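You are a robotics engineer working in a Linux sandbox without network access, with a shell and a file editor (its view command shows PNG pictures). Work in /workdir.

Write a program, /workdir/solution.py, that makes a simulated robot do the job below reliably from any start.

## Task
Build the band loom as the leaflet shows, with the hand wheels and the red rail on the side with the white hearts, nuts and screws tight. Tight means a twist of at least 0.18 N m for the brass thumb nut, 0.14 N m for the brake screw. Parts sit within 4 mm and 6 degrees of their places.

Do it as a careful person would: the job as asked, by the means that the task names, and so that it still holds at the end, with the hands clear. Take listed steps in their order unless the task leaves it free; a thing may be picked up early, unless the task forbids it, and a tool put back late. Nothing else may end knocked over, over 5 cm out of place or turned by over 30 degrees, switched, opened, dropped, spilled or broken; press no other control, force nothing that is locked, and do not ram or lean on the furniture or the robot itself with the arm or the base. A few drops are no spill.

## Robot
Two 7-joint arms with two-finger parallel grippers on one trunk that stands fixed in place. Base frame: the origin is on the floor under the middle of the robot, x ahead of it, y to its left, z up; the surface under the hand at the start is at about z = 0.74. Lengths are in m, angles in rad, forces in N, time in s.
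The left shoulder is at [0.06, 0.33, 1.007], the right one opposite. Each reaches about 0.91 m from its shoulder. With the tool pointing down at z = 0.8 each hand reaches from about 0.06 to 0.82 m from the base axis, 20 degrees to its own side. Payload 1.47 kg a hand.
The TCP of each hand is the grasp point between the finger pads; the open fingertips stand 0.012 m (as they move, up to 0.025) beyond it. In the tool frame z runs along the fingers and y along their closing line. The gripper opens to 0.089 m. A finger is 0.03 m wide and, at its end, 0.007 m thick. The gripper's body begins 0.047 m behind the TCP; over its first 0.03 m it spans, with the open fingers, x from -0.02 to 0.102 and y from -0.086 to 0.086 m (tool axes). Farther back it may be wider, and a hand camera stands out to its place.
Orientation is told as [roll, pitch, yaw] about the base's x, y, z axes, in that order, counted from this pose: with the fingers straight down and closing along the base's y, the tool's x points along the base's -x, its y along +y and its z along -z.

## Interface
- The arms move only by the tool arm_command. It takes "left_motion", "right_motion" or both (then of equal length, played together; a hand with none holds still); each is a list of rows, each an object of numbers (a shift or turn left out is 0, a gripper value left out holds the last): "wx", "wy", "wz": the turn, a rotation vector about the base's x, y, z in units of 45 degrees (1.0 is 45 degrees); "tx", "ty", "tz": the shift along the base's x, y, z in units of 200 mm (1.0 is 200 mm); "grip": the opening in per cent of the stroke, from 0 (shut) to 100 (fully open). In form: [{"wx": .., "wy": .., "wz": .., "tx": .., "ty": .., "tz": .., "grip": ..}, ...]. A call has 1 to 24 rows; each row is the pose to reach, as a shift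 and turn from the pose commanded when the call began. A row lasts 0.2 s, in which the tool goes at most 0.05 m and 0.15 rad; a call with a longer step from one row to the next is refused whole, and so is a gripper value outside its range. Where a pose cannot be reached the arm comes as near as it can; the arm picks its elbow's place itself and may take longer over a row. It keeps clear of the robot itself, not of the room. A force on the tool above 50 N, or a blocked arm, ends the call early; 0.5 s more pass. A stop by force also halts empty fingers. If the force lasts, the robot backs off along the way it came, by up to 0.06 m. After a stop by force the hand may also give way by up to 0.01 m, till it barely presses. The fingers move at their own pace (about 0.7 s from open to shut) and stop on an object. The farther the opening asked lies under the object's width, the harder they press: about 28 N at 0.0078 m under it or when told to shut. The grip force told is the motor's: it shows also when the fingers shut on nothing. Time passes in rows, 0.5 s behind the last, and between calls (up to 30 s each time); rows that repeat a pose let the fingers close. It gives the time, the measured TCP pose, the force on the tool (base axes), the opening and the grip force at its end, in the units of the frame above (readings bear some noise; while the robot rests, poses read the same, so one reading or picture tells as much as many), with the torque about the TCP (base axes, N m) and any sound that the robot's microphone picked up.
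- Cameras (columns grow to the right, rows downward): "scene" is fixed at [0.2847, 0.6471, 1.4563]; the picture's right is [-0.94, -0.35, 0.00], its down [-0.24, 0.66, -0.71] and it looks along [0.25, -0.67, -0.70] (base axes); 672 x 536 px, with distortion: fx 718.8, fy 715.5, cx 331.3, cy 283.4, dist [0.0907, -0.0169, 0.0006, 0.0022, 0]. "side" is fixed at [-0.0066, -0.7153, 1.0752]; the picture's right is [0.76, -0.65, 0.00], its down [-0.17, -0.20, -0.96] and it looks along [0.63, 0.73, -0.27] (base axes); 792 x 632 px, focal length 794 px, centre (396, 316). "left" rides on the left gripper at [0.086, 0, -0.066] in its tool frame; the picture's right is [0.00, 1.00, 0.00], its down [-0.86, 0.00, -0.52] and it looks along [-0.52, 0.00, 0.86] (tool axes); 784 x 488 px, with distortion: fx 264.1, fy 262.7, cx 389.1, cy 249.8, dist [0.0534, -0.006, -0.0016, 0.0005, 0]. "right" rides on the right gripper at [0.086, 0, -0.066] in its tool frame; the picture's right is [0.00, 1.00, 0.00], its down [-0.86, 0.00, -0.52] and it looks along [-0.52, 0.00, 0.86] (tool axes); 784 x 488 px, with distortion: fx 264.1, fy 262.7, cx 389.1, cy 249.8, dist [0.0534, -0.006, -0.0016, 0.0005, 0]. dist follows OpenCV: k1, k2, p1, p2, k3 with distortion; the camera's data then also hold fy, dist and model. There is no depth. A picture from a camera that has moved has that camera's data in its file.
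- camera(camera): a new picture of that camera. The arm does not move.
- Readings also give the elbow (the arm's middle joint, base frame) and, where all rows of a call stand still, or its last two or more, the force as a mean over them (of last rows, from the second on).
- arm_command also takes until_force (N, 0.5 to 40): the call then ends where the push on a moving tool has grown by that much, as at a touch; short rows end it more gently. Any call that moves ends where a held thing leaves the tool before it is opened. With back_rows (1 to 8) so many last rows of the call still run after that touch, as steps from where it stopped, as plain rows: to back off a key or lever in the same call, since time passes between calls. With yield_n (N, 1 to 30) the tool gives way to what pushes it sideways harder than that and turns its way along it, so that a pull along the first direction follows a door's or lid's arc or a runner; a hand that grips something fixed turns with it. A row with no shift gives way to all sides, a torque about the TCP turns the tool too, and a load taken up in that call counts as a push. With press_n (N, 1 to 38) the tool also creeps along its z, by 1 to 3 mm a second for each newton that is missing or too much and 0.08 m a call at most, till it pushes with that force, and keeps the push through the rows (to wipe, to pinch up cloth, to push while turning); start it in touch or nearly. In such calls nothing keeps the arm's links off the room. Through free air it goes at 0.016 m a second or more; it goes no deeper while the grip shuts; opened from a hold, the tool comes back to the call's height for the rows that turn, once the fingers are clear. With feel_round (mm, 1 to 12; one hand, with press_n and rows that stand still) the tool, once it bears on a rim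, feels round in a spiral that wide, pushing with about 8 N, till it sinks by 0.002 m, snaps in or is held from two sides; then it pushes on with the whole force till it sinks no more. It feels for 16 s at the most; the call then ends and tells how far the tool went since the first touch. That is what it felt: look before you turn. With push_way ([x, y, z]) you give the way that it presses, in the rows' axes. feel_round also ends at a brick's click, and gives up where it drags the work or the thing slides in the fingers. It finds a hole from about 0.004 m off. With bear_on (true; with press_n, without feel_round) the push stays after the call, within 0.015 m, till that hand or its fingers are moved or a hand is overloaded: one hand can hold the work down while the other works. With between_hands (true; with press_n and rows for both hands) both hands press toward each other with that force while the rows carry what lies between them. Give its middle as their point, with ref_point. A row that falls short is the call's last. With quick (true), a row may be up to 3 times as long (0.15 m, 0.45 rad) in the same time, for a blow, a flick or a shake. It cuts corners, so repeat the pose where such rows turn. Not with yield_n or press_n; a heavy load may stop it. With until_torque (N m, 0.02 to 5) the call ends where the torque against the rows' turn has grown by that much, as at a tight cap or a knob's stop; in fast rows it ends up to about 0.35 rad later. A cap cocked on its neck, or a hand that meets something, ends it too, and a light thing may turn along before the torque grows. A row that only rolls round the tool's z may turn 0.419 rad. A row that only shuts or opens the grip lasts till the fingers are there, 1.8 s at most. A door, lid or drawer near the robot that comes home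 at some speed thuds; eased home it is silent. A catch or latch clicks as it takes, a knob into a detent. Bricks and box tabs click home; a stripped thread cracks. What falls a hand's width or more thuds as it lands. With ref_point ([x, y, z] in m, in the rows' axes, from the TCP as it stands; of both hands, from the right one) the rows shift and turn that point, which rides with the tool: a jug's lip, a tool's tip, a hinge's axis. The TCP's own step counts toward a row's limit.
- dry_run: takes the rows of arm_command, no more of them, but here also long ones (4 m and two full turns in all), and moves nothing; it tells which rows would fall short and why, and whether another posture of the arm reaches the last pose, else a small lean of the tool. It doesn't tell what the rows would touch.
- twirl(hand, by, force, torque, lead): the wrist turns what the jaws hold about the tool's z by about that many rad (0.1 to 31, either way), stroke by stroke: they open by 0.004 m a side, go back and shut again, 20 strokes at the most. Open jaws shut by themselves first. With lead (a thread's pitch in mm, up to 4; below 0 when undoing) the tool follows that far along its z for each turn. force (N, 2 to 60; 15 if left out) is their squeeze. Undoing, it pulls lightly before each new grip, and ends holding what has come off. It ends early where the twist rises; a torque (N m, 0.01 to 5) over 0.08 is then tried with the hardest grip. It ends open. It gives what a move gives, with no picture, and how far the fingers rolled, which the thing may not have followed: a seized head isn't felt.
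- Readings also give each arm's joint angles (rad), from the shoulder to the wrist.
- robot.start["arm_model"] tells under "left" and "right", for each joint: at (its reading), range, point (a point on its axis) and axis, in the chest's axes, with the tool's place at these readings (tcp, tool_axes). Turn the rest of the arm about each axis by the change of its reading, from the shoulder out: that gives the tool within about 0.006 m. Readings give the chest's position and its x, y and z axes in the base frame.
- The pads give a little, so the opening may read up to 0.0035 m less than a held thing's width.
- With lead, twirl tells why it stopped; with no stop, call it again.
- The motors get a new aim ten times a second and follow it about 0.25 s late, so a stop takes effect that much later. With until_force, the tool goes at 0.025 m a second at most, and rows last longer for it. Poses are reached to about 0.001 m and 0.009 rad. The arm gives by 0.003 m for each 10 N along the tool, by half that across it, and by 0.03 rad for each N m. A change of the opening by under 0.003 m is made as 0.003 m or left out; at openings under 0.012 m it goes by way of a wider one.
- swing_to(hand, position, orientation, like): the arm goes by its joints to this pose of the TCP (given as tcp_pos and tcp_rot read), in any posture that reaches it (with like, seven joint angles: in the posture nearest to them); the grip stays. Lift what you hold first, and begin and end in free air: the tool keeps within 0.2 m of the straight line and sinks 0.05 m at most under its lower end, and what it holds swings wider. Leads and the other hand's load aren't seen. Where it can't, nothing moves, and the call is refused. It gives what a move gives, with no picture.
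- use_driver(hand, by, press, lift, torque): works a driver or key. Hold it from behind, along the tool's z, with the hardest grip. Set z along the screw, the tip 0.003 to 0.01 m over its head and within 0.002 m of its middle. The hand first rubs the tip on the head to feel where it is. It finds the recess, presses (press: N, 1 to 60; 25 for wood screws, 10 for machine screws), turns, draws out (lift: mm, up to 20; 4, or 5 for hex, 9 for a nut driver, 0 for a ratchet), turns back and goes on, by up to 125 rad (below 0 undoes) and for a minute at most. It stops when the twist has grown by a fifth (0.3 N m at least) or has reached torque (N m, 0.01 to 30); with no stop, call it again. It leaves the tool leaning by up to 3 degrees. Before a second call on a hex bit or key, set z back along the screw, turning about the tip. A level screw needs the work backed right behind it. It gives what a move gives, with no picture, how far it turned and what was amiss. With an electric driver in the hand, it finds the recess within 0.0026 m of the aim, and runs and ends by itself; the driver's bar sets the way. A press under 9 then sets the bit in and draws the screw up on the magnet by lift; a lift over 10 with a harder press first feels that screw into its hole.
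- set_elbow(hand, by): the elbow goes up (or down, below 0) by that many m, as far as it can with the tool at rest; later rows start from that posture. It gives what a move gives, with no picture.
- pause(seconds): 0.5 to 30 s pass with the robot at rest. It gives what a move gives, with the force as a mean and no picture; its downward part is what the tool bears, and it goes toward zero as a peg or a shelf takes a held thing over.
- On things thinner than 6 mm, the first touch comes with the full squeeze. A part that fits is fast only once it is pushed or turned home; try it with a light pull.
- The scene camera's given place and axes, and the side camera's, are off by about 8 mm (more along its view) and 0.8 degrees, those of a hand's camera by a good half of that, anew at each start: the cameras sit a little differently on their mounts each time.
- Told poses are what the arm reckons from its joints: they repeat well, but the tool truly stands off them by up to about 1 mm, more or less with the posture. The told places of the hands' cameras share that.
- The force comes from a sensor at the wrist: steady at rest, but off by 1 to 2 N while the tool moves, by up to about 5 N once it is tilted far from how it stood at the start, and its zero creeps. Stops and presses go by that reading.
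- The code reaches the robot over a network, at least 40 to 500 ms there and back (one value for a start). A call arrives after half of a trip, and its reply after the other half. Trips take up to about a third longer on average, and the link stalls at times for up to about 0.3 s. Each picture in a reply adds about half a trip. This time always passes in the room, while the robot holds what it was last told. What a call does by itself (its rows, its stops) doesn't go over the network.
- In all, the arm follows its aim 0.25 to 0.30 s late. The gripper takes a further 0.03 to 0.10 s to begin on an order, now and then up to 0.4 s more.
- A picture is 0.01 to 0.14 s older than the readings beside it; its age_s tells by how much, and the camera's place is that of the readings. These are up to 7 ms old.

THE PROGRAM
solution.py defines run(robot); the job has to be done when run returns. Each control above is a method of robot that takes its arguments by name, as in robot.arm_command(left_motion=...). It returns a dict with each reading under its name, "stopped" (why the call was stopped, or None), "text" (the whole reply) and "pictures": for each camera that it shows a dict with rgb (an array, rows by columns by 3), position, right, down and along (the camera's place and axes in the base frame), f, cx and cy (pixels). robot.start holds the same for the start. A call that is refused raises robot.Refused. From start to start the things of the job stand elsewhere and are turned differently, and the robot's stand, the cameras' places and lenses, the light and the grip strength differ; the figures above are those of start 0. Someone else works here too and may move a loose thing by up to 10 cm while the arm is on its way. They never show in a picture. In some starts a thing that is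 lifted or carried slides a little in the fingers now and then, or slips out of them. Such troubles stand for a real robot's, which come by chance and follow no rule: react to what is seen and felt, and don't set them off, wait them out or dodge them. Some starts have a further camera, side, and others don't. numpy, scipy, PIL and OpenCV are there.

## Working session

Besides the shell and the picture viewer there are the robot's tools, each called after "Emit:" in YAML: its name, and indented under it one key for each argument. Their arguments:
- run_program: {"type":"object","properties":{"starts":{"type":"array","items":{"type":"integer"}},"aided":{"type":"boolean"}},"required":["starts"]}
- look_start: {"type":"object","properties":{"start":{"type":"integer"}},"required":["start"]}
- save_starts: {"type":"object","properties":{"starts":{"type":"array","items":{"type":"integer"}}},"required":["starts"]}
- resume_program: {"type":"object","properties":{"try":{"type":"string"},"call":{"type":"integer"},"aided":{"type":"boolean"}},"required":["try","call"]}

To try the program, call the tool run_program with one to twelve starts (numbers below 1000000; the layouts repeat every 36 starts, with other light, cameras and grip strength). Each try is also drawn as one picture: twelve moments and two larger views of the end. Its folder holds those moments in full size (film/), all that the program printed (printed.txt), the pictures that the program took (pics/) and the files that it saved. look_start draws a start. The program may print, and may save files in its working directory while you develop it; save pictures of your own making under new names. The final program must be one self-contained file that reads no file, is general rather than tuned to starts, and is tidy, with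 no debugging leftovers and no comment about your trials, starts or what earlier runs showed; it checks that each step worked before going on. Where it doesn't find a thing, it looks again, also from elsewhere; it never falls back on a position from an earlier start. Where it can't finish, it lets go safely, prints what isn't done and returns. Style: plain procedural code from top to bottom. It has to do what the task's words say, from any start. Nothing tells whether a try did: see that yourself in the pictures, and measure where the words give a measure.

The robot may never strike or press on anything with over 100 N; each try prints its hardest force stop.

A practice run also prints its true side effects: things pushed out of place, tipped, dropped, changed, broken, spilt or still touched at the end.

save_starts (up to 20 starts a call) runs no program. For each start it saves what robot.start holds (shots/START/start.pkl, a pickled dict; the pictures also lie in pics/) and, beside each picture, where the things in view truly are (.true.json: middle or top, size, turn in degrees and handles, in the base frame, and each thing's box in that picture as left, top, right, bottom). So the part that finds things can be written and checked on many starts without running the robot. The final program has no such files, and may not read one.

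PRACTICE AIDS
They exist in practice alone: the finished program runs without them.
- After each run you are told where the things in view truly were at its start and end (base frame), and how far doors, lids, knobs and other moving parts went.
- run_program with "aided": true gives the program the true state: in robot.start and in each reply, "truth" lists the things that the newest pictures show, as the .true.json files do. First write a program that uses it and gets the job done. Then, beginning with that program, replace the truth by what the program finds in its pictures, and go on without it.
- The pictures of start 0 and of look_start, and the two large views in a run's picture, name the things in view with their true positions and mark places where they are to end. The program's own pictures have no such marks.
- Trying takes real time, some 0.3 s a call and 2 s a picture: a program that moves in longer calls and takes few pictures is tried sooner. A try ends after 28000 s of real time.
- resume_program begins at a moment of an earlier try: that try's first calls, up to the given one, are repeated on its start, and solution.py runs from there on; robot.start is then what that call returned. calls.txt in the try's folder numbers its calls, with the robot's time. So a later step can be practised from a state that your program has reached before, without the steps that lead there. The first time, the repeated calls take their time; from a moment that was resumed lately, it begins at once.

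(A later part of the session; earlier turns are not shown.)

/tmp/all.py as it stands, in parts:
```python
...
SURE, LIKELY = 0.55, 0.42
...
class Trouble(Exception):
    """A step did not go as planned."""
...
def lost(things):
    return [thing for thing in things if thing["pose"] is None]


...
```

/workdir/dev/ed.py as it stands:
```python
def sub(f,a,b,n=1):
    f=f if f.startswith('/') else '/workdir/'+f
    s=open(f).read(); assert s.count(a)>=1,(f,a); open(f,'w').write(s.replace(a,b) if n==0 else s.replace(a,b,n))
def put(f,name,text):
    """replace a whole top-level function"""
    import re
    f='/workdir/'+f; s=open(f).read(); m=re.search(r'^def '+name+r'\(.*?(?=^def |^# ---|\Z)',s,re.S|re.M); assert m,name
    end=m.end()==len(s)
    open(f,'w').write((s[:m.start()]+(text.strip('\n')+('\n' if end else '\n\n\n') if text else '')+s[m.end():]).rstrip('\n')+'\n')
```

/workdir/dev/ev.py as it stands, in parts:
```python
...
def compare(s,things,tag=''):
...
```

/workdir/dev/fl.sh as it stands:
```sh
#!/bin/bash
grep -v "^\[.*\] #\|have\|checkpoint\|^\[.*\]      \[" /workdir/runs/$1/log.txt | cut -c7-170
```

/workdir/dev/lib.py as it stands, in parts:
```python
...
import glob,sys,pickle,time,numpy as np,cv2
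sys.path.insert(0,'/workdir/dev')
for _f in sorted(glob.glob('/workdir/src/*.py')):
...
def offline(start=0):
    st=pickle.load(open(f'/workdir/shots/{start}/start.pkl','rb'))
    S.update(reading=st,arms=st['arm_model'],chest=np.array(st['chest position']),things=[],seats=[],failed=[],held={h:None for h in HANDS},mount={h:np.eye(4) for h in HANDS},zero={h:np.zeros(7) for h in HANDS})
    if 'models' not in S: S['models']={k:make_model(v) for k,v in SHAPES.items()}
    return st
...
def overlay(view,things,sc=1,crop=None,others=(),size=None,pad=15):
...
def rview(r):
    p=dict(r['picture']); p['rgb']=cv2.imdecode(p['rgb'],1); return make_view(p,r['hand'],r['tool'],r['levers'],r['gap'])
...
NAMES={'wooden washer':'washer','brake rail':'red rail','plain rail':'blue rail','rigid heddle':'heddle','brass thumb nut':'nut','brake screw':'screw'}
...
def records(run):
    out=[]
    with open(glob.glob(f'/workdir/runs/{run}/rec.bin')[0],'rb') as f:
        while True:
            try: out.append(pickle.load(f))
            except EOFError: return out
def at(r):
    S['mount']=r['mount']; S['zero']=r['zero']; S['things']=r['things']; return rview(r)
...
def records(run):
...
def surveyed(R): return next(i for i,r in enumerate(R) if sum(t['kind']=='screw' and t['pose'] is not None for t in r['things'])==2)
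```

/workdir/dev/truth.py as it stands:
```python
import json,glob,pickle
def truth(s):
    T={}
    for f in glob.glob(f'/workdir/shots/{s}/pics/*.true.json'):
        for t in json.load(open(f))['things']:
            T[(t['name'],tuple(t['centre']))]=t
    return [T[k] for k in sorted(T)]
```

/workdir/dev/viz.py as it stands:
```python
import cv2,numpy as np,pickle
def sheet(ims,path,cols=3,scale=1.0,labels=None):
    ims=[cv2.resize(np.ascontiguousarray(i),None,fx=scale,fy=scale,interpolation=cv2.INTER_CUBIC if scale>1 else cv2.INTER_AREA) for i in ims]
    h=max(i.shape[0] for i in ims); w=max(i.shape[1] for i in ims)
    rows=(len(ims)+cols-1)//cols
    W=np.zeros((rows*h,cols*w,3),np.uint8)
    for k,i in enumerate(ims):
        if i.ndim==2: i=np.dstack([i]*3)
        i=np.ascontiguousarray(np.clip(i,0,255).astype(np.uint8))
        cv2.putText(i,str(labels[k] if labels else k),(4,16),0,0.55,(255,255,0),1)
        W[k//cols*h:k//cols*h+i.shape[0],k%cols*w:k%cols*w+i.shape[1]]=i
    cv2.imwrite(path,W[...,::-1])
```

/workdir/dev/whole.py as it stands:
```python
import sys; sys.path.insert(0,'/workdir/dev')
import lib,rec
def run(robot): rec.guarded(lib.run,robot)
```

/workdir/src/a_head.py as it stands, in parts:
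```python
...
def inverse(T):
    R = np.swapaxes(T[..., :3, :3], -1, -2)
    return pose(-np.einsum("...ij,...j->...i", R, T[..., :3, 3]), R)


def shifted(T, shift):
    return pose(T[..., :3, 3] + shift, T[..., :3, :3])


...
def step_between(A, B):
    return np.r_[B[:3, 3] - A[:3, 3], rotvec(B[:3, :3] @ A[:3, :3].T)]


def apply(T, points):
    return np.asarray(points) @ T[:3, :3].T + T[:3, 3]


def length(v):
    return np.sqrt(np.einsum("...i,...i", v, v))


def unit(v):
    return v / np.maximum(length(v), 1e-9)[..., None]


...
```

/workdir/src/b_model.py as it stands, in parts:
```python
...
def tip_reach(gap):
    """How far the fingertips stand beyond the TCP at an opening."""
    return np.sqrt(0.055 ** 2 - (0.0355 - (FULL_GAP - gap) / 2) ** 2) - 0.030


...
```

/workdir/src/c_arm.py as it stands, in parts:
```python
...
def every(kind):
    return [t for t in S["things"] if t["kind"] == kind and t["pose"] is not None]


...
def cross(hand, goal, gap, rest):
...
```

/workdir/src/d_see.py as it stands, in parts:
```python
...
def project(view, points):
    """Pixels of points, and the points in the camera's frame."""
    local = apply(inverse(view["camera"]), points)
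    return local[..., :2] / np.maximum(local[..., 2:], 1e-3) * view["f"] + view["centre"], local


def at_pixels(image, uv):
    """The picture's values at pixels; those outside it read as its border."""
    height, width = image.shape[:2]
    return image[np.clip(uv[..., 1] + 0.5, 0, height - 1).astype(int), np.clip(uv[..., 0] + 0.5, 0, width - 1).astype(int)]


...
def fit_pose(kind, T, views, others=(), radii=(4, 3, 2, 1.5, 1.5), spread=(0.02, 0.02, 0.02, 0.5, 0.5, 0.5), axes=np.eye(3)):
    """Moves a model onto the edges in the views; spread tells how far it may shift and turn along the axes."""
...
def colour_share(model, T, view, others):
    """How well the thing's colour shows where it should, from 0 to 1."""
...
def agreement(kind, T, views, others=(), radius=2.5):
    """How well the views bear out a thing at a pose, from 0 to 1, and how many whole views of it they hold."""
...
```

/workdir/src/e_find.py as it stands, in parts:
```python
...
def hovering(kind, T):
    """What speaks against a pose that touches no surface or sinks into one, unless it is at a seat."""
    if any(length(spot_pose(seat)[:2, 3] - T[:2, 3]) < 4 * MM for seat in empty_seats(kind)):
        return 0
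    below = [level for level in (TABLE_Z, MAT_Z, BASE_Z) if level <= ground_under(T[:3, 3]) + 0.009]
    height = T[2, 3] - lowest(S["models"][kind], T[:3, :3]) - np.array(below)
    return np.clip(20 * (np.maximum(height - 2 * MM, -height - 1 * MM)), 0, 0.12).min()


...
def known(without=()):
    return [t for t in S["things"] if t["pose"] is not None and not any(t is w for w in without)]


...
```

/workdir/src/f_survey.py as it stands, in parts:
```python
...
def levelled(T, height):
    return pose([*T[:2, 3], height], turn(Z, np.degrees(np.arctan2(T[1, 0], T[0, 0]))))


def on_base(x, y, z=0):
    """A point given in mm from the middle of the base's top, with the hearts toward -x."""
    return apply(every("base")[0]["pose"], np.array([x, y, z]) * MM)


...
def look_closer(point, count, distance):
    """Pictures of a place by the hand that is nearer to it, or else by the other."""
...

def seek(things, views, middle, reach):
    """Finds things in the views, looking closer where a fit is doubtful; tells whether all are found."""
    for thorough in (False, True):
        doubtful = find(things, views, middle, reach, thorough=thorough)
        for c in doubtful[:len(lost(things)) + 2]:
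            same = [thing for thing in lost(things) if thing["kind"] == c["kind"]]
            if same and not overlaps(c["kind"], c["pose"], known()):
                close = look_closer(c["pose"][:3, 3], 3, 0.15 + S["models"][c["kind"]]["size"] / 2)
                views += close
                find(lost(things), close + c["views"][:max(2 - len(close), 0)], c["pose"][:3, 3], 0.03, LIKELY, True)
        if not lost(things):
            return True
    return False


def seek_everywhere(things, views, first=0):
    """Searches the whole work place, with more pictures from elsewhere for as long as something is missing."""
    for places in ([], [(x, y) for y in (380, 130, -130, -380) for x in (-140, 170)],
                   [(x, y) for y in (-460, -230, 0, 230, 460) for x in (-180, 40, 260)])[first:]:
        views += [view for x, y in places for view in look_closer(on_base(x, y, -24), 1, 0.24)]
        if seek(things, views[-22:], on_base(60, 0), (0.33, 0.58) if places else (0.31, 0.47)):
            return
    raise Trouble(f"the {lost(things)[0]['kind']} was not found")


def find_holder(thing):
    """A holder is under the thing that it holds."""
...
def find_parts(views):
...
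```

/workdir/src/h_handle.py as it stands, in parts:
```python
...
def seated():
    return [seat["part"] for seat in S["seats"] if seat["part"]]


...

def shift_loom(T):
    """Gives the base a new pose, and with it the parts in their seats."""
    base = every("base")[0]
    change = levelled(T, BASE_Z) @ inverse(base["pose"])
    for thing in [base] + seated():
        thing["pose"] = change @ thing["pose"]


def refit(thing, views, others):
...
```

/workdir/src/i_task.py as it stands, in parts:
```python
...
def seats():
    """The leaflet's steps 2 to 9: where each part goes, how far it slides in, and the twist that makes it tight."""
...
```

```bash
cd /workdir; cat > /tmp/e3.py <<'E'
import sys; sys.path.insert(0,'/workdir/dev')
from ed import *
sub('src/e_find.py','return np.clip(20 * (np.maximum(height - 2 * MM, -height - 1 * MM)), 0, 0.12).min()','return (np.clip(20 * (height - 2 * MM), 0, 0.12) + np.clip(25 * (-height - 1 * MM), 0, 0.5)).min()')
E
python3 /tmp/e3.py; cat > dev/w6.py <<'E'
"""views nearest to a point with the fitted model: w6.py run kind x y z"""
import sys; sys.path.insert(0,'/workdir/dev')
from lib import *
offline()
R=records(sys.argv[1]); n=surveyed(R); kind=sys.argv[2]; c=np.array(list(map(float,sys.argv[3:6])))/1000
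V=[at(r) for r in R[:n]]; S['things']=R[n]['things']
t=min(every(kind),key=lambda t:length(t['pose'][:3,3]-c))
V=[(i,v) for i,v in enumerate(V) if at_pixels(v['free'],project(v,c)[0])]; V.sort(key=lambda a:length(project(a[1],c)[1])); ims=[];lab=[]
for i,v in V[:6]:
    ims+= [overlay(v,[],crop=t,size=230),overlay(v,[t],crop=t,size=230)]; m=S['models'][kind]
    lab+=[f"{i} {length(project(v,c)[1]):.2f}",f"{agreement(kind,t['pose'],[v],known([t]))[0]:.2f} c{colour_share(m,t['pose'],v,known([t])):.2f}"]
sheet(ims,'pics/a.png',cols=4,labels=lab)
E
python3 dev/w6.py 012_start66 screw 346 -214 761
```

```text
(no output)
```

View /workdir/pics/a.png

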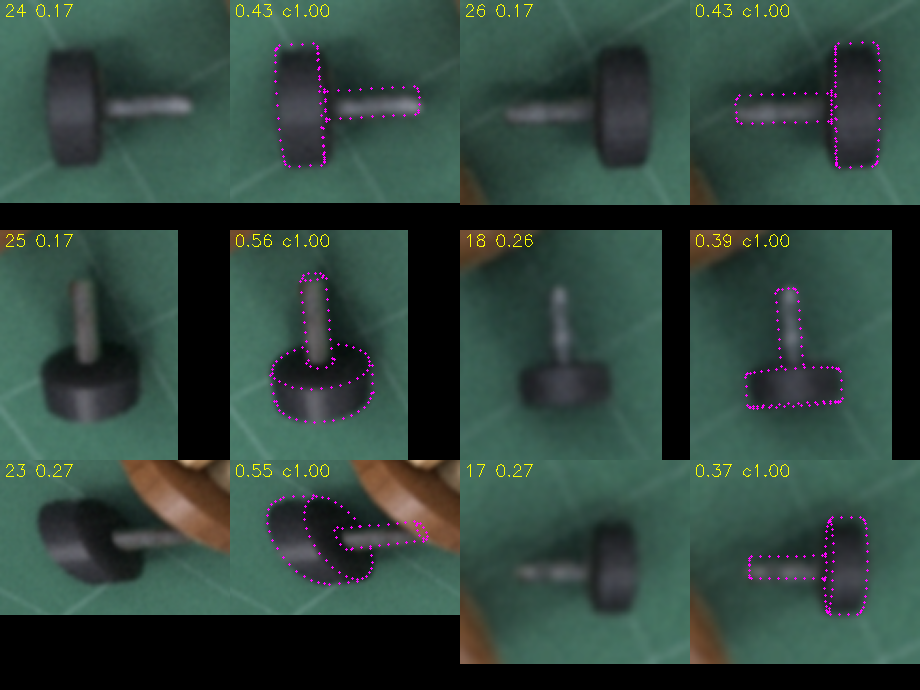

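```bash
cd /workdir; cat > dev/ev3.py <<'E'
from ev import *
for run in sys.argv[1:]:
    R=records(run); s=int(run.split('start')[1]); n=next(i for i,r in enumerate(R) if len(r['things'])>2); m=surveyed(R)
    at(R[n]); S['things']=S['things'][:2]; V=[rview(r) for r in R[:n]]; C=[rview(r) for r in R[n:m]]
    def lc(p,c,d):
        got=[v for v in C if length(project(v,p)[0]-[389,171])<25][:c]; print('   closer',(p*1000).round(),len(got)); return got
    lib.look_closer=lc
    t0=time.time(); find_parts(V); compare(s,S["things"],f"{n} views {time.time()-t0:.0f}s")
    pickle.dump([{k:v for k,v in t.items() if k!='views'} for t in S['things']],open(f'/workdir/runs/{run}/found.pkl','wb'))
E
cd dev; export OMP_NUM_THREADS=1; (python3 ev3.py 012_start48 > /tmp/e1.txt 2>&1 & python3 ev3.py 012_start66 > /tmp/e2.txt 2>&1; wait); cat /tmp/e1.txt /tmp/e2.txt
```

```text
   closer [ 573. -369.  765.] 2
   closer [711. 282. 756.] 3
   closer [ 397. -290.  764.] 3
48 21 views 70s warp68 clot59 hedd57 crad100 hedd100 scre81 red 82 blue77 notc58 groo62 wash79 nut56 scre53 
     screw2 [336.4, -247.4, 760.6] yaw 24.7 tilt 90.0 m0.66
   closer [ 295. -257.  761.] 0
   closer [ 347. -215.  761.] 3
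66 21 views 77s warp61 clot57 hedd56 crad100 hedd100 scre82 red 83 blue73 notc72 groo73 wash83 nut69 scre43 
     screw2 [295.5, -257.3, 760.1] yaw -91.9 tilt 90.0 m0.56
```

```bash
cd /workdir; cat > /tmp/e4.py <<'E'
import sys; sys.path.insert(0,'/workdir/dev')
from ed import *
F='src/f_survey.py'
sub(F,'def seek(things, views, middle, reach):','def seek(things, views, middle, reach, least=LIKELY):')
sub(F,'0.03, LIKELY, True)','0.03, least, True)')
put(F,'seek_everywhere','''
def seek_everywhere(things, views, first=0):
    """Searches the whole work place, with more pictures from elsewhere for as long as something is missing."""
    rounds = [([], LIKELY), ([(x, y) for y in (380, 130, -130, -380) for x in (-140, 170)], LIKELY - 0.04),
              ([(x, y) for y in (-460, -230, 0, 230, 460) for x in (-180, 40, 260)], LIKELY - 0.09)]
    for places, least in rounds[first:]:
        views += [view for x, y in places for view in look_closer(on_base(x, y, -24), 1, 0.24)]
        if seek(things, views[-22:], on_base(60, 0), (0.33, 0.58) if places else (0.31, 0.47), least):
            return
    raise Trouble(f"the {lost(things)[0]['kind']} was not found")
''')
E
python3 /tmp/e4.py; python3 -m pyflakes --version 2>/dev/null; cat src/*.py > /tmp/all.py; python3 -m pyflakes /tmp/all.py 2>&1 | grep -v "'log'\|'desc'" | head
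```

```text
python3.13: No module named pyflakes
```

Emit:
run_program:
  starts: [72,73]
  aided: true

```text
start 72: the program ran to its end; ended at 848 s after 384 calls; force stops 0; side effects: none; picture: runs/014_start72/film.png
truly, at the start (base frame, m): notched post middle [0.694, 0.022, 0.774], turned 49.0 degrees; notched post middle [0.54, 0.27, 0.782], turned -97.0 degrees; notched post middle [0.654, 0.354, 0.782], turned 150.0 degrees; notched post middle [0.657, 0.195, 0.782], turned 167.0 degrees; grooved post middle [0.524, 0.328, 0.782], turned -136.0 degrees; wooden washer middle [0.428, 0.187, 0.752], turned 14.0 degrees; grooved post middle [0.722, 0.253, 0.774], turned -70.0 degrees; wooden washer middle [0.487, 0.274, 0.752], turned 171.0 degrees; warp beam middle [0.512, -0.245, 0.77], turned -90.0 degrees; cloth beam middle [0.512, -0.315, 0.77], turned -90.0 degrees; brake rail middle [0.365, -0.02, 0.757], turned -90.0 degrees; plain rail middle [0.631, 0.026, 0.757], turned -94.0 degrees; rigid heddle middle [0.56, -0.405, 0.796], turned -90.0 degrees; brass thumb nut middle [0.317, -0.005, 0.755], turned -24.0 degrees; brass thumb nut middle [0.348, 0.255, 0.755], turned 123.0 degrees; brake screw middle [0.389, -0.33, 0.761], turned -70.0 degrees
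truly, at the end (base frame, m): notched post middle [0.442, 0.09, 0.79], turned 90.0 degrees; notched post middle [0.578, 0.089, 0.79], turned 90.0 degrees; notched post middle [0.442, -0.13, 0.79], turned 90.0 degrees; notched post middle [0.578, -0.13, 0.79], turned 90.0 degrees; grooved post middle [0.451, -0.02, 0.79], turned 90.0 degrees; wooden washer middle [0.428, 0.187, 0.752], turned 14.0 degrees; grooved post middle [0.569, -0.02, 0.79], turned -90.0 degrees; wooden washer middle [0.487, 0.274, 0.752], turned 171.0 degrees; warp beam middle [0.502, 0.089, 0.81], turned -90.0 degrees; cloth beam middle [0.502, -0.131, 0.81], turned -90.0 degrees; brake rail middle [0.365, -0.02, 0.757], turned -90.0 degrees; plain rail middle [0.631, 0.026, 0.757], turned -94.0 degrees; rigid heddle middle [0.56, -0.405, 0.796], turned -90.0 degrees; brass thumb nut middle [0.317, -0.005, 0.755], turned -24.0 degrees; brass thumb nut middle [0.348, 0.255, 0.755], turned 123.0 degrees; brake screw middle [0.391, -0.33, 0.761], turned -15.0 degrees
Giving up: the cloth beam was not found
Not done: cloth beam, red rail, blue rail, washer, washer, nut, nut, screw, screw, heddle

start 73: the program ran to its end; ended at 594 s after 277 calls; force stops 0; side effects: none; picture: runs/014_start73/film.png
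truly, at the start (base frame, m): notched post middle [0.61, 0.188, 0.782], turned -108.0 degrees; notched post middle [0.586, 0.303, 0.782], turned 127.0 degrees; notched post middle [0.831, 0.22, 0.774], turned 104.0 degrees; notched post middle [0.78, 0.261, 0.749], turned 101.0 degrees; grooved post middle [0.531, 0.36, 0.782], turned 149.0 degrees; wooden washer middle [0.513, 0.176, 0.752], turned -76.0 degrees; grooved post middle [0.868, 0.296, 0.774], turned -49.0 degrees; wooden washer middle [0.51, 0.27, 0.752], turned -90.0 degrees; warp beam middle [0.562, -0.245, 0.77], turned -90.0 degrees; cloth beam middle [0.562, -0.315, 0.77], turned -90.0 degrees; brake rail middle [0.415, -0.02, 0.757], turned -90.0 degrees; plain rail middle [0.73, -0.238, 0.753], turned -85.0 degrees; rigid heddle middle [0.61, -0.405, 0.796], turned -90.0 degrees; brass thumb nut middle [0.425, 0.354, 0.755], turned -123.0 degrees; brass thumb nut middle [0.374, 0.197, 0.755], turned 167.0 degrees; brake screw middle [0.678, -0.365, 0.761], turned 163.0 degrees
truly, at the end (base frame, m): notched post middle [0.628, -0.132, 0.79], turned -90.0 degrees; notched post middle [0.492, -0.131, 0.79], turned 90.0 degrees; notched post middle [0.628, 0.089, 0.79], turned 90.0 degrees; notched post middle [0.492, 0.089, 0.79], turned 90.0 degrees; grooved post middle [0.619, -0.021, 0.79], turned -89.0 degrees; wooden washer middle [0.513, 0.176, 0.752], turned -76.0 degrees; grooved post middle [0.501, -0.021, 0.79], turned 90.0 degrees; wooden washer middle [0.51, 0.27, 0.752], turned -90.0 degrees; warp beam middle [0.551, 0.088, 0.81], turned -90.0 degrees; cloth beam middle [0.614, -0.099, 0.787], turned -78.0 degrees; brake rail middle [0.415, -0.02, 0.757], turned -90.0 degrees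; plain rail middle [0.73, -0.238, 0.753], turned -85.0 degrees; rigid heddle middle [0.61, -0.405, 0.796], turned -90.0 degrees; brass thumb nut middle [0.425, 0.354, 0.755], turned -123.0 degrees; brass thumb nut middle [0.374, 0.197, 0.755], turned 167.0 degrees; brake screw middle [0.677, -0.363, 0.761], turned 110.0 degrees
, thing["pose"], views, others, (6, 4, 3, 2, 1.5, 1.5), (0.002, 0.002, give / 20, give, give, 0.05))
  File "/workdir/src/d_see.py", line 145, in fit_pose
    H, g = prior.copy(), prior @ step_between(T, start)
                                 ~~~~~~~~~~~~^^^^^^^^^^
  File "/workdir/src/a_head.py", line 134, in step_between
    return np.r_[B[:3, 3] - A[:3, 3], rotvec(B[:3, :3] @ A[:3, :3].T)]
                                      ~~~~~~^^^^^^^^^^^^^^^^^^^^^^^^^
  File "/workdir/src/a_head.py", line 109, in rotvec
    return Rotation.from_matrix(R).as_rotvec()
           ~~~~~~~~~~~~~~~~~~~~^^^
  File "scipy/spatial/transform/_rotation.pyx", line 1143, in scipy.spatial.transform._rotation.Rotation.from_matrix
ValueError: Non-positive determinant (left-handed or null coordinate frame) in rotation matrix 0: [[ 0.0047 -0.      0.    ]
 [-0.      0.     -0.    ]
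 [ 0.     -0.      0.    ]].
```

```bash
cd /workdir; bash dev/fl.sh 014_start72 | head -120
```

```text
  98] PLAN notched post left 1.5 final
 135] pick notched post 0.81 [ 0.3 -0.  -0.   0.2  0.1 -7.4] [657.7, 194.5, 781.9] yaw 166.9 tilt 0.0
 145] in hand 0.72 [-0.   0.2  0.   1.6 -0.4  0.1] slid? 0.62 0.74 [-0.1  0.3 -2.1 -6.1 -1.5 -0.4] 
 145] loom [np.float64(0.9), np.float64(0.87)] [-0.1  0.1 -0.1  0.6 -0.6  0.8]
 156] left -0.2 aim [ 0.   0.   0.4  0.  -0.1  0.1] [-2.  1.  5.]
 158] loom [np.float64(0.94), np.float64(0.91)] [-0.   0.  -0.   0.3  0.3 -1. ]
 158] placed 0.75 [ 0.3 -0.6  0.   0.  -0.   3.5]
 158] PLAN notched post left 1.5 final
 164] pick notched post 0.8 [ 0.  -0.4 -0.   0.3  0.2 -2.3] [654.5, 353.3, 781.9] yaw 150.5 tilt 0.0
 175] in hand 0.73 [-0.1 -0.1 -0.1  0.6  0.1 -0.2] slid? 0.68 0.8 [  0.1   0.2  -2.6 -29.8  -0.   -0.3] 
 175] loom [np.float64(0.87), np.float64(0.84)] [ 0.4 -0.  -0.   0.7  0.5  0.4]
 186] left 0.0 aim [ 0.   0.   0.2  0.   0.2 -0.2] [ 2.  2. -2.]
 188] loom [np.float64(0.9), np.float64(0.87)] [-0.2 -0.  -0.   0.2  0.1  0. ]
 188] placed 0.77 [ 0.2 -0.8  0.  -0.   0.  -3.1]
 188] PLAN notched post left 1.6 final
 193] pick notched post 0.77 [-0.2 -0.8  0.  -0.   0.2  1.7] [540.2, 268.7, 781.9] yaw 83.1 tilt 0.0
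 208] in hand 0.53 [-0.1  0.  -0.   0.4  0.3 -0.2] slid? 0.5 0.68 [  0.1   1.2  -2.9 152.8   0.2   0.6] 
 208] loom [np.float64(0.89), np.float64(0.86)] [-0.2 -0.1 -0.  -0.8  0.1  0.4]
 215] left 15.9 aim [ 0.   0.  -0.1  0.6 -0.2  0.3] [6. 1. 5.]
 218] left 15.9 aim [-0.6  0.  -0.3  0.2 -0.5 -0.4] [-3. -3.  3.]
 221] left 15.7 aim [ 0.6 -0.   0.6  0.5  0.3 -0.7] [ 1.  1. -6.]
 224] left 15.9 aim [-0.  -0.6  0.4 -0.8  0.3 -0.6] [1. 1. 3.]
 227] left 15.8 aim [ 0.   0.6  0.1  0.8 -0.2  1.1] [1. 1. 3.]
 230] left 15.8 aim [-0.6 -0.6 -1.  -1.  -0.8 -0.8] [-3. -1. -8.]
 233] left 15.7 aim [-0.6  0.6  0.   0.9 -1.   1. ] [ 5. -1.  1.]
 236] left 15.8 aim [ 0.6 -0.6  0.8 -1.2  0.4 -0.6] [-4. -3.  1.]
 241] left 14.8 aim [ 0.6  0.6  0.6  0.8  1.3 -0.4] [-1. -3.  1.]
 244] left 15.8 aim [-1.2 -0.  -2.7  0.8 -0.7 -0.1] [-4.  4. -0.]
 251] left -0.3 aim [ 1.2  0.   0.8 -0.1  2.   0. ] [-2.  1. -1.]
 254] loom [np.float64(0.93), np.float64(0.9)] [ 0.3  0.1 -0.1 -0.9  0.2 -0.3]
 254] placed 0.83 [-0.2 -0.1  0.  -0.1  0.1 -0.4]
 254] PLAN notched post left 1.6 final
 259] pick notched post 0.76 [ 0.1  0.4 -0.   0.4  0.  -3.2] [694.3, 21.9, 773.7] yaw 48.5 tilt 0.0
 269] in hand 0.7 [-0.2  0.4 -0.1 -0.1 -0.2 -0.2] slid? 0.52 0.74 [-1.1 -0.6 -1.   0.6 -1.6  0.1] 
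 269] loom [np.float64(0.85), np.float64(0.82)] [-0.1 -0.4 -0.1  0.4 -0.6 -1.8]
 275] left 14.5 aim [ 0.   0.   0.6  0.4  0.3 -0.1] [-9. -1. -3.]
 282] left -0.3 aim [-0.6  0.  -0.9 -0.  -0.2 -0.1] [-0.  3.  5.]
 285] loom [np.float64(0.87), np.float64(0.84)] [ 0.1  0.  -0.1  0.6 -0.6  1.3]
 285] placed 0.8 [-0.2 -0.1 -0.   0.2 -0.1  5.3]
 285] PLAN grooved post left 1.6 final
 289] pick grooved post 0.86 [-0.2  0.1 -0.  -0.   0.1 -7.1] [722.6, 253.1, 773.8] yaw -69.9 tilt 0.0
 299] in hand 0.74 [-0.   0.3 -0.   2.8 -0.3 -0.2] slid? 0.57 0.77 [-0.2 -0.3 -0.2  3.7  2.1  0.4] 
 299] loom [np.float64(0.87), np.float64(0.84)] [-0.2  0.4 -0.   0.3 -0.1  0.2]
 327] left -0.1 aim [ 0.   0.   0.  -0.2 -0.4 -0. ] [ 1. -4.  1.]
 329] loom [np.float64(0.9), np.float64(0.88)] [-0.  -0.1 -0.   0.6  0.7  0.7]
 329] placed 0.9 [ 0.1  0.1 -0.   0.  -0.  -1.2]
 329] PLAN grooved post left 1.7 final
 336] pick grooved post 0.87 [ 0.  -0.1 -0.  -0.5  0.1  2.7] [524.1, 327.8, 781.8] yaw -135.5 tilt 0.0
 350] in hand 0.53 [ 0.2  0.8  0.2 -1.7 -0.4  1.8] slid? 0.52 0.74 [ 0.9 -1.1 -0.5 -1.7 11.3  0. ] 
 350] loom [np.float64(0.86), np.float64(0.83)] [ 0.  -0.1 -0.   0.3  0.   0.1]
 378] left -0.4 aim [ 0.   0.   0.5  0.1 -0.4  0.4] [ 3. -3. -5.]
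 381] loom [np.float64(0.87), np.float64(0.84)] [ 0.3  0.  -0.1  0.4 -0.3  0.2]
 381] placed 0.79 [ 0.2 -0.2 -0.  -0.1  0.1 -5.1]
 381] PLAN warp beam right 1.5 final
 390] pick warp beam 0.78 [-0.3 -0.3  0.   0.   0.6  2.3] [520.0, -245.6, 770.0] yaw 0.1 tilt 90.0
 400] in hand 0.71 [-0.1 -0.4 -0.3 -0.   1.2  2.3] slid? 0.5 0.72 [ 0.   0.4  0.5  0.  -5.1 -2.6] 
 400] loom [np.float64(0.91), np.float64(0.89)] [-0.4 -0.1 -0.  -1.4 -0.4 -0.6]
 411] left 0.2 aim [ 0.   0.   0.3 -0.4 -0.2  0.2] [-0. -1.  2.]
 414] loom [np.float64(0.89), np.float64(0.86)] [ 0.1 -0.2 -0.  -1.4 -0.3 -0.3]
 414] placed 0.77 [-0.2 -0.3 -0.  -0.   0.5  3.2]
 414] PLAN cloth beam right 1.6 final
 418] pick cloth beam 0.75 [-0.5 -0.3  0.  -0.  -0.  -0.9] [519.8, -315.6, 770.5] yaw 179.9 tilt 90.0
 428] in hand 0.66 [ 0.1 -0.2  0.   0.  -0.3  2.7] slid? 0.52 0.73 [ 0.5  0.2  0.2  0.  -1.3 -3.4] 
 428] loom [np.float64(0.89), np.float64(0.81)] [-0.1  0.4 -0.1  0.3 -0.9 -0.8]
 439] left 0.4 aim [ 0.   0.   1.1  0.5 -0.3 -0.2] [-1. -2.  0.]
 441] loom [np.float64(0.59), np.float64(0.55)] [-0.7  0.1 -0.  -0.2 -0.5 -0.1]
 441] placed 0.34 [ 0.4  1.5  0.   0.   0.1 -9.5]
 441] TROUBLE the cloth beam needs a second look
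 452] loom [np.float64(0.27), np.float64(0.24)] [-0.4 -0.4  0.  -1.4  0.3  2.2]
 452] loom [np.float64(0.08), np.float64(0.13)] [ 36.3  51.7   0.   -0.2   0.2 -30.7]
 488] TROUBLE the cloth beam was not found
 519] TROUBLE the cloth beam was not found
 534] TROUBLE the cloth beam was not found
 571] TROUBLE the cloth beam was not found
 619] TROUBLE the cloth beam was not found
 663] TROUBLE the cloth beam was not found
 705] TROUBLE the cloth beam was not found
 763] TROUBLE the cloth beam was not found
 838] TROUBLE the cloth beam was not found
 848] END
```

```bash
cd /workdir; cat > /tmp/e5.py <<'E'
import sys; sys.path.insert(0,'/workdir/dev')
from ed import *
put('src/h_handle.py','shift_loom','''
def shift_loom(T):
    """Gives the base a new pose, and with it the parts in their seats."""
    base = every("base")[0]
    back, base["pose"] = inverse(base["pose"]), levelled(T, BASE_Z)
    for part in seated():
        part["pose"] = base["pose"] @ back @ part["pose"]
''')
E
python3 /tmp/e5.py; cat > solution.py <<'E'
import numpy as np
def run(robot):
    np.set_printoptions(precision=2,suppress=True,linewidth=200)
    r=robot.arm_command(left_motion=[{"tz":-0.2},{"tz":-0.4},{"tz":-0.5},{"tz":-0.5}])
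    p0=np.array(robot.start["left_tcp_pos"])*1000+[0,0,-100]; c=np.zeros(3)
    def go(rows,**k):
        r=robot.arm_command(left_motion=[dict(tx=x/200,ty=y/200,tz=z/200) for x,y,z in rows],**k); c[:]+=rows[-1]
        return np.r_[np.array(r["left_tcp_pos"])*1000-p0-c,np.array(r["left_tcp_rot"])*1000]
    def show(name,E):
        E=np.array(E); print(name,'mean',E.mean(0),'sd',E.std(0),'lag1',round(np.corrcoef(E[1:,0],E[:-1,0])[0,1],2)); print('   x',E[:,0]); print('   y',E[:,1])
    show('still',[go([(0,0,0)]) for i in range(8)])
    show('tiny',[go([(0.2,0,0)]) for i in range(10)])
    show('down',[go([(0,0,-1.25*k) for k in range(1,4)],until_force=4) for i in range(12)])
    show('up',[go([(0,0,3)]*2) for i in range(12)])
    show('updown',[go([(0,0,5*(-1)**i)]*2) for i in range(12)])
    show('press',[go([(0,0,0.01)]*3) for i in range(8)])
E
```

```text
(no output)
```

Emit:
run_program:
  starts: [0]

```text
start 0: the program ran to its end; ended at 85 s after 63 calls; force stops 0; side effects: none; picture: runs/015_start0/film.png
truly, at the start (base frame, m): notched post middle [0.694, 0.022, 0.774], turned 49.0 degrees; notched post middle [0.54, 0.27, 0.782], turned -97.0 degrees; notched post middle [0.654, 0.354, 0.782], turned 150.0 degrees; notched post middle [0.657, 0.195, 0.782], turned 167.0 degrees; grooved post middle [0.524, 0.328, 0.782], turned -136.0 degrees; wooden washer middle [0.428, 0.187, 0.752], turned 14.0 degrees; grooved post middle [0.722, 0.253, 0.774], turned -70.0 degrees; wooden washer middle [0.487, 0.274, 0.752], turned 171.0 degrees; warp beam middle [0.512, -0.245, 0.77], turned -90.0 degrees; cloth beam middle [0.512, -0.315, 0.77], turned -90.0 degrees; brake rail middle [0.365, -0.02, 0.757], turned -90.0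 degrees; plain rail middle [0.631, 0.026, 0.757], turned -94.0 degrees; rigid heddle middle [0.56, -0.405, 0.796], turned -90.0 degrees; brass thumb nut middle [0.317, -0.005, 0.755], turned -24.0 degrees; brass thumb nut middle [0.348, 0.255, 0.755], turned 123.0 degrees; brake screw middle [0.389, -0.33, 0.761], turned -70.0 degrees
truly, at the end (base frame, m): notched post middle [0.694, 0.022, 0.774], turned 49.0 degrees; notched post middle [0.54, 0.27, 0.782], turned -97.0 degrees; notched post middle [0.654, 0.354, 0.782], turned 150.0 degrees; notched post middle [0.657, 0.195, 0.782], turned 167.0 degrees; grooved post middle [0.524, 0.328, 0.782], turned -136.0 degrees; wooden washer middle [0.428, 0.187, 0.752], turned 14.0 degrees; grooved post middle [0.722, 0.253, 0.774], turned -70.0 degrees; wooden washer middle [0.487, 0.274, 0.752], turned 171.0 degrees; warp beam middle [0.512, -0.245, 0.77], turned -90.0 degrees; cloth beam middle [0.512, -0.315, 0.77], turned -90.0 degrees; brake rail middle [0.365, -0.02, 0.757], turned -90.0 degrees; plain rail middle [0.631, 0.026, 0.757], turned -94.0 degrees; rigid heddle middle [0.56, -0.405, 0.796], turned -90.0 degrees; brass thumb nut middle [0.317, -0.005, 0.755], turned -24.0 degrees; brass thumb nut middle [0.348, 0.255, 0.755], turned 123.0 degrees; brake screw middle [0.389, -0.33, 0.761], turned -70.0 degrees
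  c /= stddev[:, None]
  c /= stddev[None, :]
still mean [-0.59  0.2   0.2  -2.   -2.    0.  ] sd [0.03 0.   0.   0.   0.   0.  ] lag1 nan
   x [-0.5 -0.6 -0.6 -0.6 -0.6 -0.6 -0.6 -0.6]
   y [0.2 0.2 0.2 0.2 0.2 0.2 0.2 0.2]
tiny mean [-0.43  0.51  0.08 -2.   -2.    0.  ] sd [0.29 0.14 0.07 0.   0.   0.  ] lag1 -0.09
   x [-0.8 -0.  -0.3 -0.5 -0.7 -0.  -0.2 -0.4 -0.6 -0.8]
   y [0.2 0.6 0.4 0.4 0.4 0.7 0.6 0.6 0.6 0.6]
down mean [-0.19  0.36 -0.16 -2.   -1.67  0.  ] sd [0.21 0.25 0.37 0.   0.75 0.  ] lag1 -0.12
   x [-0.4 -0.1 -0.1 -0.3 -0.6 -0.2 -0.1  0.1 -0.5  0.  -0.1  0. ]
   y [0.4 0.4 0.  0.1 0.3 0.3 0.9 0.8 0.3 0.3 0.2 0.3]
up mean [-0.21  0.22 -0.37 -2.   -2.    0.  ] sd [0.22 0.25 0.34 0.   0.   0.  ] lag1 0.32
   x [-0.3 -0.1 -0.4 -0.3 -0.3 -0.6 -0.4  0.2  0.   0.   0.  -0.3]
   y [ 0.3  0.3  0.4  0.4  0.3  0.5 -0.5  0.3  0.   0.2  0.3  0.1]
updown mean [-0.07  0.41 -0.42 -2.   -2.    0.  ] sd [0.19 0.14 0.22 0.   0.   0.  ] lag1 0.45
   x [-0.1  0.   0.2  0.3 -0.1  0.  -0.2  0.1 -0.1 -0.3 -0.3 -0.3]
   y [0.3 0.3 0.4 0.4 0.1 0.3 0.4 0.5 0.4 0.6 0.6 0.6]
press mean [-0.2   0.5  -0.54 -2.   -2.    0.  ] sd [0.   0.   0.02 0.   0.   0.  ] lag1 nan
   x [-0.2 -0.2 -0.2 -0.2 -0.2 -0.2 -0.2 -0.2]
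   y [0.5 0.5 0.5 0.5 0.5 0.5 0.5 0.5]
```

```bash
cd /workdir; cp dev/whole.py solution.py; cat dev/w1.py; grep -n -B2 "in hand 0.53" runs/014_start72/log.txt | cut -c1-120;  bash dev/fl.sh 014_start73 | grep "in hand\|left \|PLAN" | cut -c1-130
```

```text
import sys; sys.path.insert(0,'/workdir/dev')
from lib import *
offline()
run=sys.argv[1]; R=records(run)
ims=[]
for i in map(int,sys.argv[2:]):
    r=R[i]; v=at(r)
    th=[dict(kind=r['held']['kind'],pose=v['tool']@r['held']['in_hand'])] if r['held'] else []
    print(i,r['call'],r['hand'],r['held'] and r['held']['kind'],[ (t['name'],t['centre'],t.get('yaw'),t.get('tilt')) for t in r['truth'] if th and np.linalg.norm(np.array(t['centre'])-th[0]['pose'][:3,3])<0.03], th and desc(th[0]['pose']))
    ims.append(overlay(v,th,sc=2)[2*100:2*420,2*230:2*550])
cv2.imwrite('pics/a.png',np.hstack(ims)[...,::-1])
131-[ 317  208] #88 arm_c l n=12  p=[578.1, 88.5, 846.7] r=[0, 0, -90] F=[0.2, 0.0, -0.1] gap=18.0 q357=[-0.0, 0.0, 2.0]
132-[ 318  208] #89 picture 28 left
133:[ 318  208] in hand 0.53 [-0.1  0.  -0.   0.4  0.3 -0.2] slid? 0.5 0.68 [  0.1   1.2  -2.9 152.8   0.2   0.6] 
--
239-[ 560  350] #161 arm_c l n=8  p=[450.1, -20.8, 950.0] r=[0, 0, 180] F=[0.1, -0.2, -0.1] gap=32.0 q357=[0.2, -0.0, 0.
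240-[ 562  350] #162 picture 37 left
241:[ 562  350] in hand 0.53 [ 0.2  0.8  0.2 -1.7 -0.4  1.8] slid? 0.52 0.74 [ 0.9 -1.1 -0.5 -1.7 11.3  0. ] 
 155] PLAN notched post left 1.6 final
 174] in hand 0.32 [-0.1 -0.  -0.1 -0.2 -0.4  0.1] slid? 0.46 0.67 [-0.6 -1.5 -0.6  3.3  0.  -0. ] SLID
 185] left -0.6 aim [ 0.   0.   0.2  1.1 -0.  -0. ] [-0. -1. -1.]
 188] PLAN notched post left 1.5 final
 204] in hand 0.41 [ 0.1  0.4  0.1 -0.8  0.4  0.2] slid? 0.25 0.39 [ 0.4 -1.1 -5.2  0.3 27.1  0. ] 
 211] left 14.9 aim [ 0.   0.   0.3  0.1 -0.3  0.1] [ 2. -2.  2.]
 217] left -0.0 aim [-0.6 -0.   0.8 -1.  -0.8 -0.2] [5. 1. 2.]
 220] PLAN notched post left 2.0 final
 234] in hand 0.31 [ 0.1 -0.1  0.  -0.4  0.2  0. ] slid? 0.48 0.59 [-0.5 -1.5 -2.9 -0.1  5.6 -0.5] SLID
 241] left 12.1 aim [ 0.   0.   0.9  0.5 -0.1 -0.1] [ 5.  1. -2.]
 247] left -3.1 aim [-0.6 -0.  -0.1  0.  -0.5 -0.3] [-1.  4. -4.]
 249] PLAN notched post left 5.0 stop
 269] in hand 0.63 [ 0.1 -0.3  0.   0.7  0.8 -0.6] slid? 0.53 0.75 [ 0.3 -1.1  0.4  2.  -0.6  1.1] 
 277] PLAN notched post right 3.4 final
 309] in hand 0.59 [ 0.1  0.5  0.1 -1.7 -0.   2. ] slid? 0.44 0.58 [ -0.1   0.9  -5.4  -1.1 -43.3  -0.4] 
 320] left 0.3 aim [0.  0.  0.  0.1 0.  0.4] [-5. -0. -1.]
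 322] PLAN grooved post left 1.7 final
 351] in hand 0.28 [-0.1  0.2 -0.1  0.2 -0.2 -0. ] slid? 0.55 0.76 [-0.3 -1.7  0.2 -1.3  5.8 -0.2] SLID
 376] left 14.8 aim [ 0.   0.   0.2  0.5 -0.1  0.2] [-1.  2.  1.]
 379] left 14.2 aim [-0.6  0.  -0.7 -0.7 -0.3  0. ] [1. 2. 2.]
 382] left 14.9 aim [ 0.6 -0.   0.5  0.8  0.2 -0.7] [1. 3. 2.]
 385] left 15.0 aim [ 0.  -0.6  0.2 -0.6 -0.  -0.4] [ 6. -2. -0.]
 388] left 15.2 aim [-0.   0.6  0.1  0.5  0.2  0.4] [-6. -2. -0.]
 395] left -0.1 aim [-0.6 -0.6 -1.  -0.1 -0.8 -0.5] [-6. -0. -0.]
 398] PLAN grooved post left 4.7 stop
 421] in hand 0.28 [-0.   0.6 -0.1 -1.2  0.1  1.7] slid? 0.45 0.68 [ 1.1 -1.6  0.5 -4.7  2.1 -0.6] SLID
 428] PLAN grooved post left 1.6 final
 441] in hand 0.39 [-0.1  0.3 -0.1  2.2  0.1 -0. ] slid? 0.32 0.45 [-1.5 -0.8 -3.8  6.2 33.1  0.3] 
 467] left 14.9 aim [ 0.   0.   0.1  0.   0.6 -0.4] [1. 2. 1.]
 469] left 15.9 aim [-0.6 -0.   0.2 -0.1 -1.2 -0.2] [3. 1. 3.]
 472] left 17.2 aim [ 0.6  0.  -1.3 -0.1  0.4  0.4] [ 3.  1. -6.]
 474] left 17.8 aim [ 0.  -0.6  0.4  0.4  0.2  0.2] [-2. -4.  3.]
 478] left 15.1 aim [-0.   0.6  0.6  0.2  0.6  0.3] [5. 3. 1.]
 481] left 14.5 aim [-0.6 -0.6 -1.4  0.3  0.1 -0.4] [-2. -3.  2.]
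 488] left -0.1 aim [-0.6  0.6 -1.   0.3 -0.1  0.4] [ 3.  1. -4.]
 490] PLAN warp beam right 1.5 final
 509] in hand 0.73 [-0.  -0.1 -0.1  0.  -1.2  1.2] slid? 0.54 0.75 [ 0.2  0.1  0.2 -0.   3.3 -1.4] 
 521] left 0.3 aim [ 0.   0.   0.4 -0.5 -0.3 -0.1] [-1. -2.  1.]
 523] PLAN cloth beam right 1.7 final
 536] in hand 0.72 [ 0.1  0.  -0.1 -0.  -0.4 -0.2] slid? 0.51 0.72 [ 0.2 -0.   0.3  0.  -1.2  0.1] 
 547] left 1.0 aim [ 0.   0.   0.8  0.2  0.  -0.5] [ 1. -3.  1.]
 550] PLAN cloth beam right 1.6 final
 559] in hand 0.38 [-0.1  0.  -0.  -0.  -0.3 -0.6] slid? 0.39 0.54 [  -0.1   -0.2   -1.6   -0.1 -114.9    3.3] SLID
 572] in hand 0.35 [-0.   0.1 -0.  -0.  -0.5 -0.2] slid? 0.28 0.51 [  0.3  -0.3   2.2  56.7 -81.7 -31.7] 
```

```bash
cd /workdir; cat > dev/h2.py <<'E'
"""in-hand offsets in the tool frame, no drop allowed"""
import sys; sys.path.insert(0,'/workdir/dev')
from lib import *
offline()
for run in sys.argv[1:]:
    R=records(run); prev=None; print(run,{h:(step_between(np.eye(4),R[-1]['mount'][h])*1000).round(1).tolist() for h in HANDS})
    for i,r in enumerate(R):
        first=r['held'] and not prev; prev=r['held']
        if not first: continue
        v=at(r); h=r['hand']; k=r['held']['kind']; m=S['models'][k]; tool=v['tool']; P=tool@r['held']['in_hand']; v=dict(v,gap=v['gap']+3*MM); others=known()
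        level=unit(np.cross(tool[:3,1],Z)); axes=np.stack([level,tool[:3,1],np.cross(level,tool[:3,1])],1)
        fits=[fit_pose(k,shifted(P,axes@[a,b,0]*MM),[v],others,(4,3,2,2),(7e-4,1e-3,1e-4,0.002,0.002,0.002),axes) for a in(-1.5,0,1.5) for b in (-1.2,0,1.2)]
        sc=[agreement(k,T,[v],others)[0] for T in fits]; T=fits[np.argmax(sc)]
        c=apply(P,(m['low']+m['high'])/2); ts=[np.array(t['centre'])-c for t in r['truth'] if NAMES.get(t['name'],t['name'])==k]; d=min(ts,key=length)*1000 if ts else np.full(3,99)
        print('  ',i,h[0],k[:7],round(r['gap']*1000),'pitch',round(np.degrees(np.arcsin(tool[2,0]))),'yaw',round(np.degrees(np.arctan2(-tool[0,1],tool[1,1]))),round(max(sc),2),'seen',((T[:3,3]-P[:3,3])@axes*1000).round(1),'true',(d@axes).round(1))
E
python3 dev/h2.py 014_start72 014_start73 012_start37
```

```text
014_start72 {'left': [1.3, 3.9, -7.7, 1.7, 3.4, -4.8], 'right': [-4.6, -2.4, -4.7, -4.1, -3.8, 1.0]}
   22 l notched 18 pitch 0 yaw 90 0.71 seen [-0.   0.2 -0. ] true [0.2 0.5 0.3]
   25 l notched 18 pitch 0 yaw 90 0.76 seen [ 0.4 -0.1 -0. ] true [ 0.3  0.9 -0. ]
   28 l notched 18 pitch 0 yaw -90 0.68 seen [ 2.2  0.1 -0. ] true [2.3 0.1 0.6]
   31 l notched 32 pitch 0 yaw -180 0.72 seen [0.3 0.5 0. ] true [ 0.1 -0.   0.2]
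   34 l grooved 32 pitch 0 yaw -180 0.74 seen [ 0.1  0.3 -0. ] true [ 0.  -0.2  0.9]
   37 l grooved 32 pitch 0 yaw 180 0.74 seen [-1.1  1.1 -0. ] true [-0.5  0.9 -0.4]
   40 r warp be 39 pitch 0 yaw -180 0.74 seen [ 0.9 -0.3 -0. ] true [ 2.5 -1.  -0.6]
   43 r cloth b 29 pitch 0 yaw 180 0.71 seen [-0.4 -0.2  0. ] true [ 1.9 -0.9 -0.7]
014_start73 {'left': [3.7, 1.8, -0.2, -0.4, 1.3, -3.3], 'right': [0.4, -0.7, -3.6, -2.3, 3.5, -5.8]}
   28 l notched 32 pitch 15 yaw 180 0.74 seen [ 0.3  1.7 -0. ] true [0.4 0.4 0.3]
   31 l notched 32 pitch 0 yaw 180 0.56 seen [-0.3  1.6  0. ] true [-0.3  0.7  0.2]
   34 l notched 32 pitch 15 yaw 180 0.77 seen [-0.2  1.7 -0. ] true [-0.   0.2  0.2]
   37 l notched 32 pitch 0 yaw 90 0.72 seen [-1.  -0.4  0.1] true [-0.9 -0.1  0.6]
   40 r notched 32 pitch -45 yaw 0 0.69 seen [-0.2  1.  -0.1] true [-0.8  0.9 -0.4]
   43 l grooved 32 pitch 0 yaw -180 0.81 seen [0.3 1.8 0. ] true [0.4 0.6 0.3]
   46 l grooved 32 pitch -45 yaw 180 0.63 seen [-1.5  1.7  0.1] true [-1.9  0.4  0.3]
   49 l grooved 32 pitch 0 yaw -180 0.48 seen [ 1.   1.2 -0. ] true [ 0.3 -0.3  0.8]
   52 r warp be 39 pitch 0 yaw -180 0.76 seen [ 0.3 -0.1 -0.1] true [ 2.9 -1.3 -0.3]
   55 r cloth b 29 pitch 0 yaw -180 0.7 seen [-0.1 -0.   0.1] true [ 2.  -0.7 -0.7]
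   58 r cloth b 29 pitch 0 yaw -180 0.46 seen [0.1 0.8 0. ] true [ 2.7 -1.4  3.3]
012_start37 {'left': [1.1, 3.2, 11.3, 3.0, -0.4, 1.9], 'right': [2.2, 3.0, 6.3, 1.6, -1.3, 4.5]}
   25 l notched 32 pitch 15 yaw -180 0.62 seen [0.5 1.1 0. ] true [0.  0.2 0.4]
   28 l notched 32 pitch 0 yaw 180 0.69 seen [0.5 1.  0. ] true [ 0.1 -0.   0.3]
   31 l notched 32 pitch 15 yaw -180 0.78 seen [-0.2  0.7  0. ] true [-1.   0.9  1.3]
   34 l notched 32 pitch 0 yaw 90 0.69 seen [-1.3  1.   0.1] true [-1.   1.   0.4]
   37 r notched 32 pitch -45 yaw -1 0.67 seen [ 0.9 -0.1 -0.1] true [-0.4  0.  -0.7]
   40 l grooved 32 pitch 0 yaw 179 0.52 seen [2.  1.1 0. ] true [ 1.6 -0.   0.2]
   43 l grooved 32 pitch -45 yaw -180 0.64 seen [-0.7  1.   0.1] true [-0.1  1.   0.3]
   46 l grooved 32 pitch 0 yaw 180 0.63 seen [1.  0.4 0. ] true [-0.1  0.   0.5]
   49 r warp be 39 pitch 0 yaw 180 0.72 seen [ 0.4 -0.1  0.1] true [2.1 0.1 0.3]
   52 r cloth b 29 pitch 0 yaw 180 0.5 seen [-1.1 -0.1  0. ] true [1.4 0.1 0.5]
   55 l red rai 18 pitch 0 yaw 90 0.79 seen [-0.1  1.   0.1] true [ 0.6  0.6 -0. ]
   58 r blue ra 18 pitch 0 yaw -90 0.73 seen [1.  0.5 0. ] true [ 0.3 -0.3  0.5]
   61 l washer 23 pitch 0 yaw 90 0.59 seen [ 0.5  1.  -0. ] true [-0.3  0.6  0.9]
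   64 r washer 24 pitch 0 yaw -90 0.6 seen [ 1.5  0.5 -0. ] true [0.5 0.3 0.9]
   67 r nut 25 pitch 0 yaw -150 0.6 seen [2.  0.6 0. ] true [0.4 0.3 0.6]
   90 l nut 26 pitch 0 yaw 150 0.61 seen [0.5 0.5 0. ] true [-0.5  0.9  0.2]
```

```bash
cd /workdir; cat > dev/w7.py <<'E'
import sys; sys.path.insert(0,'/workdir/dev')
from lib import *
offline()
run=sys.argv[1]; R=records(run); ims=[]
for i in map(int,sys.argv[2:]):
    r=R[i]; v=at(r)
    th=[dict(kind=r['held']['kind'],pose=v['tool']@r['held']['in_hand'])] if r['held'] else []
    im=overlay(v,th,sc=3); g=r['gap']/2; e=tip_reach(r['gap'])
    for s in(-1,1):
        P=[[0.015,s*g,e-0.02],[0.015,s*g,e],[0.015,s*(g+.007),e]]
        uv=((project(v,apply(v['tool'],P))[0]+0.5)*3).astype(np.int32); cv2.polylines(im,[uv],False,(0,255,255),1)
    ims.append(im[3*200:3*420,3*310:3*470])
cv2.imwrite('pics/a.png',np.hstack(ims)[...,::-1])
E
python3 dev/w7.py 014_start73 28 37 43
```

```text
(no output)
```

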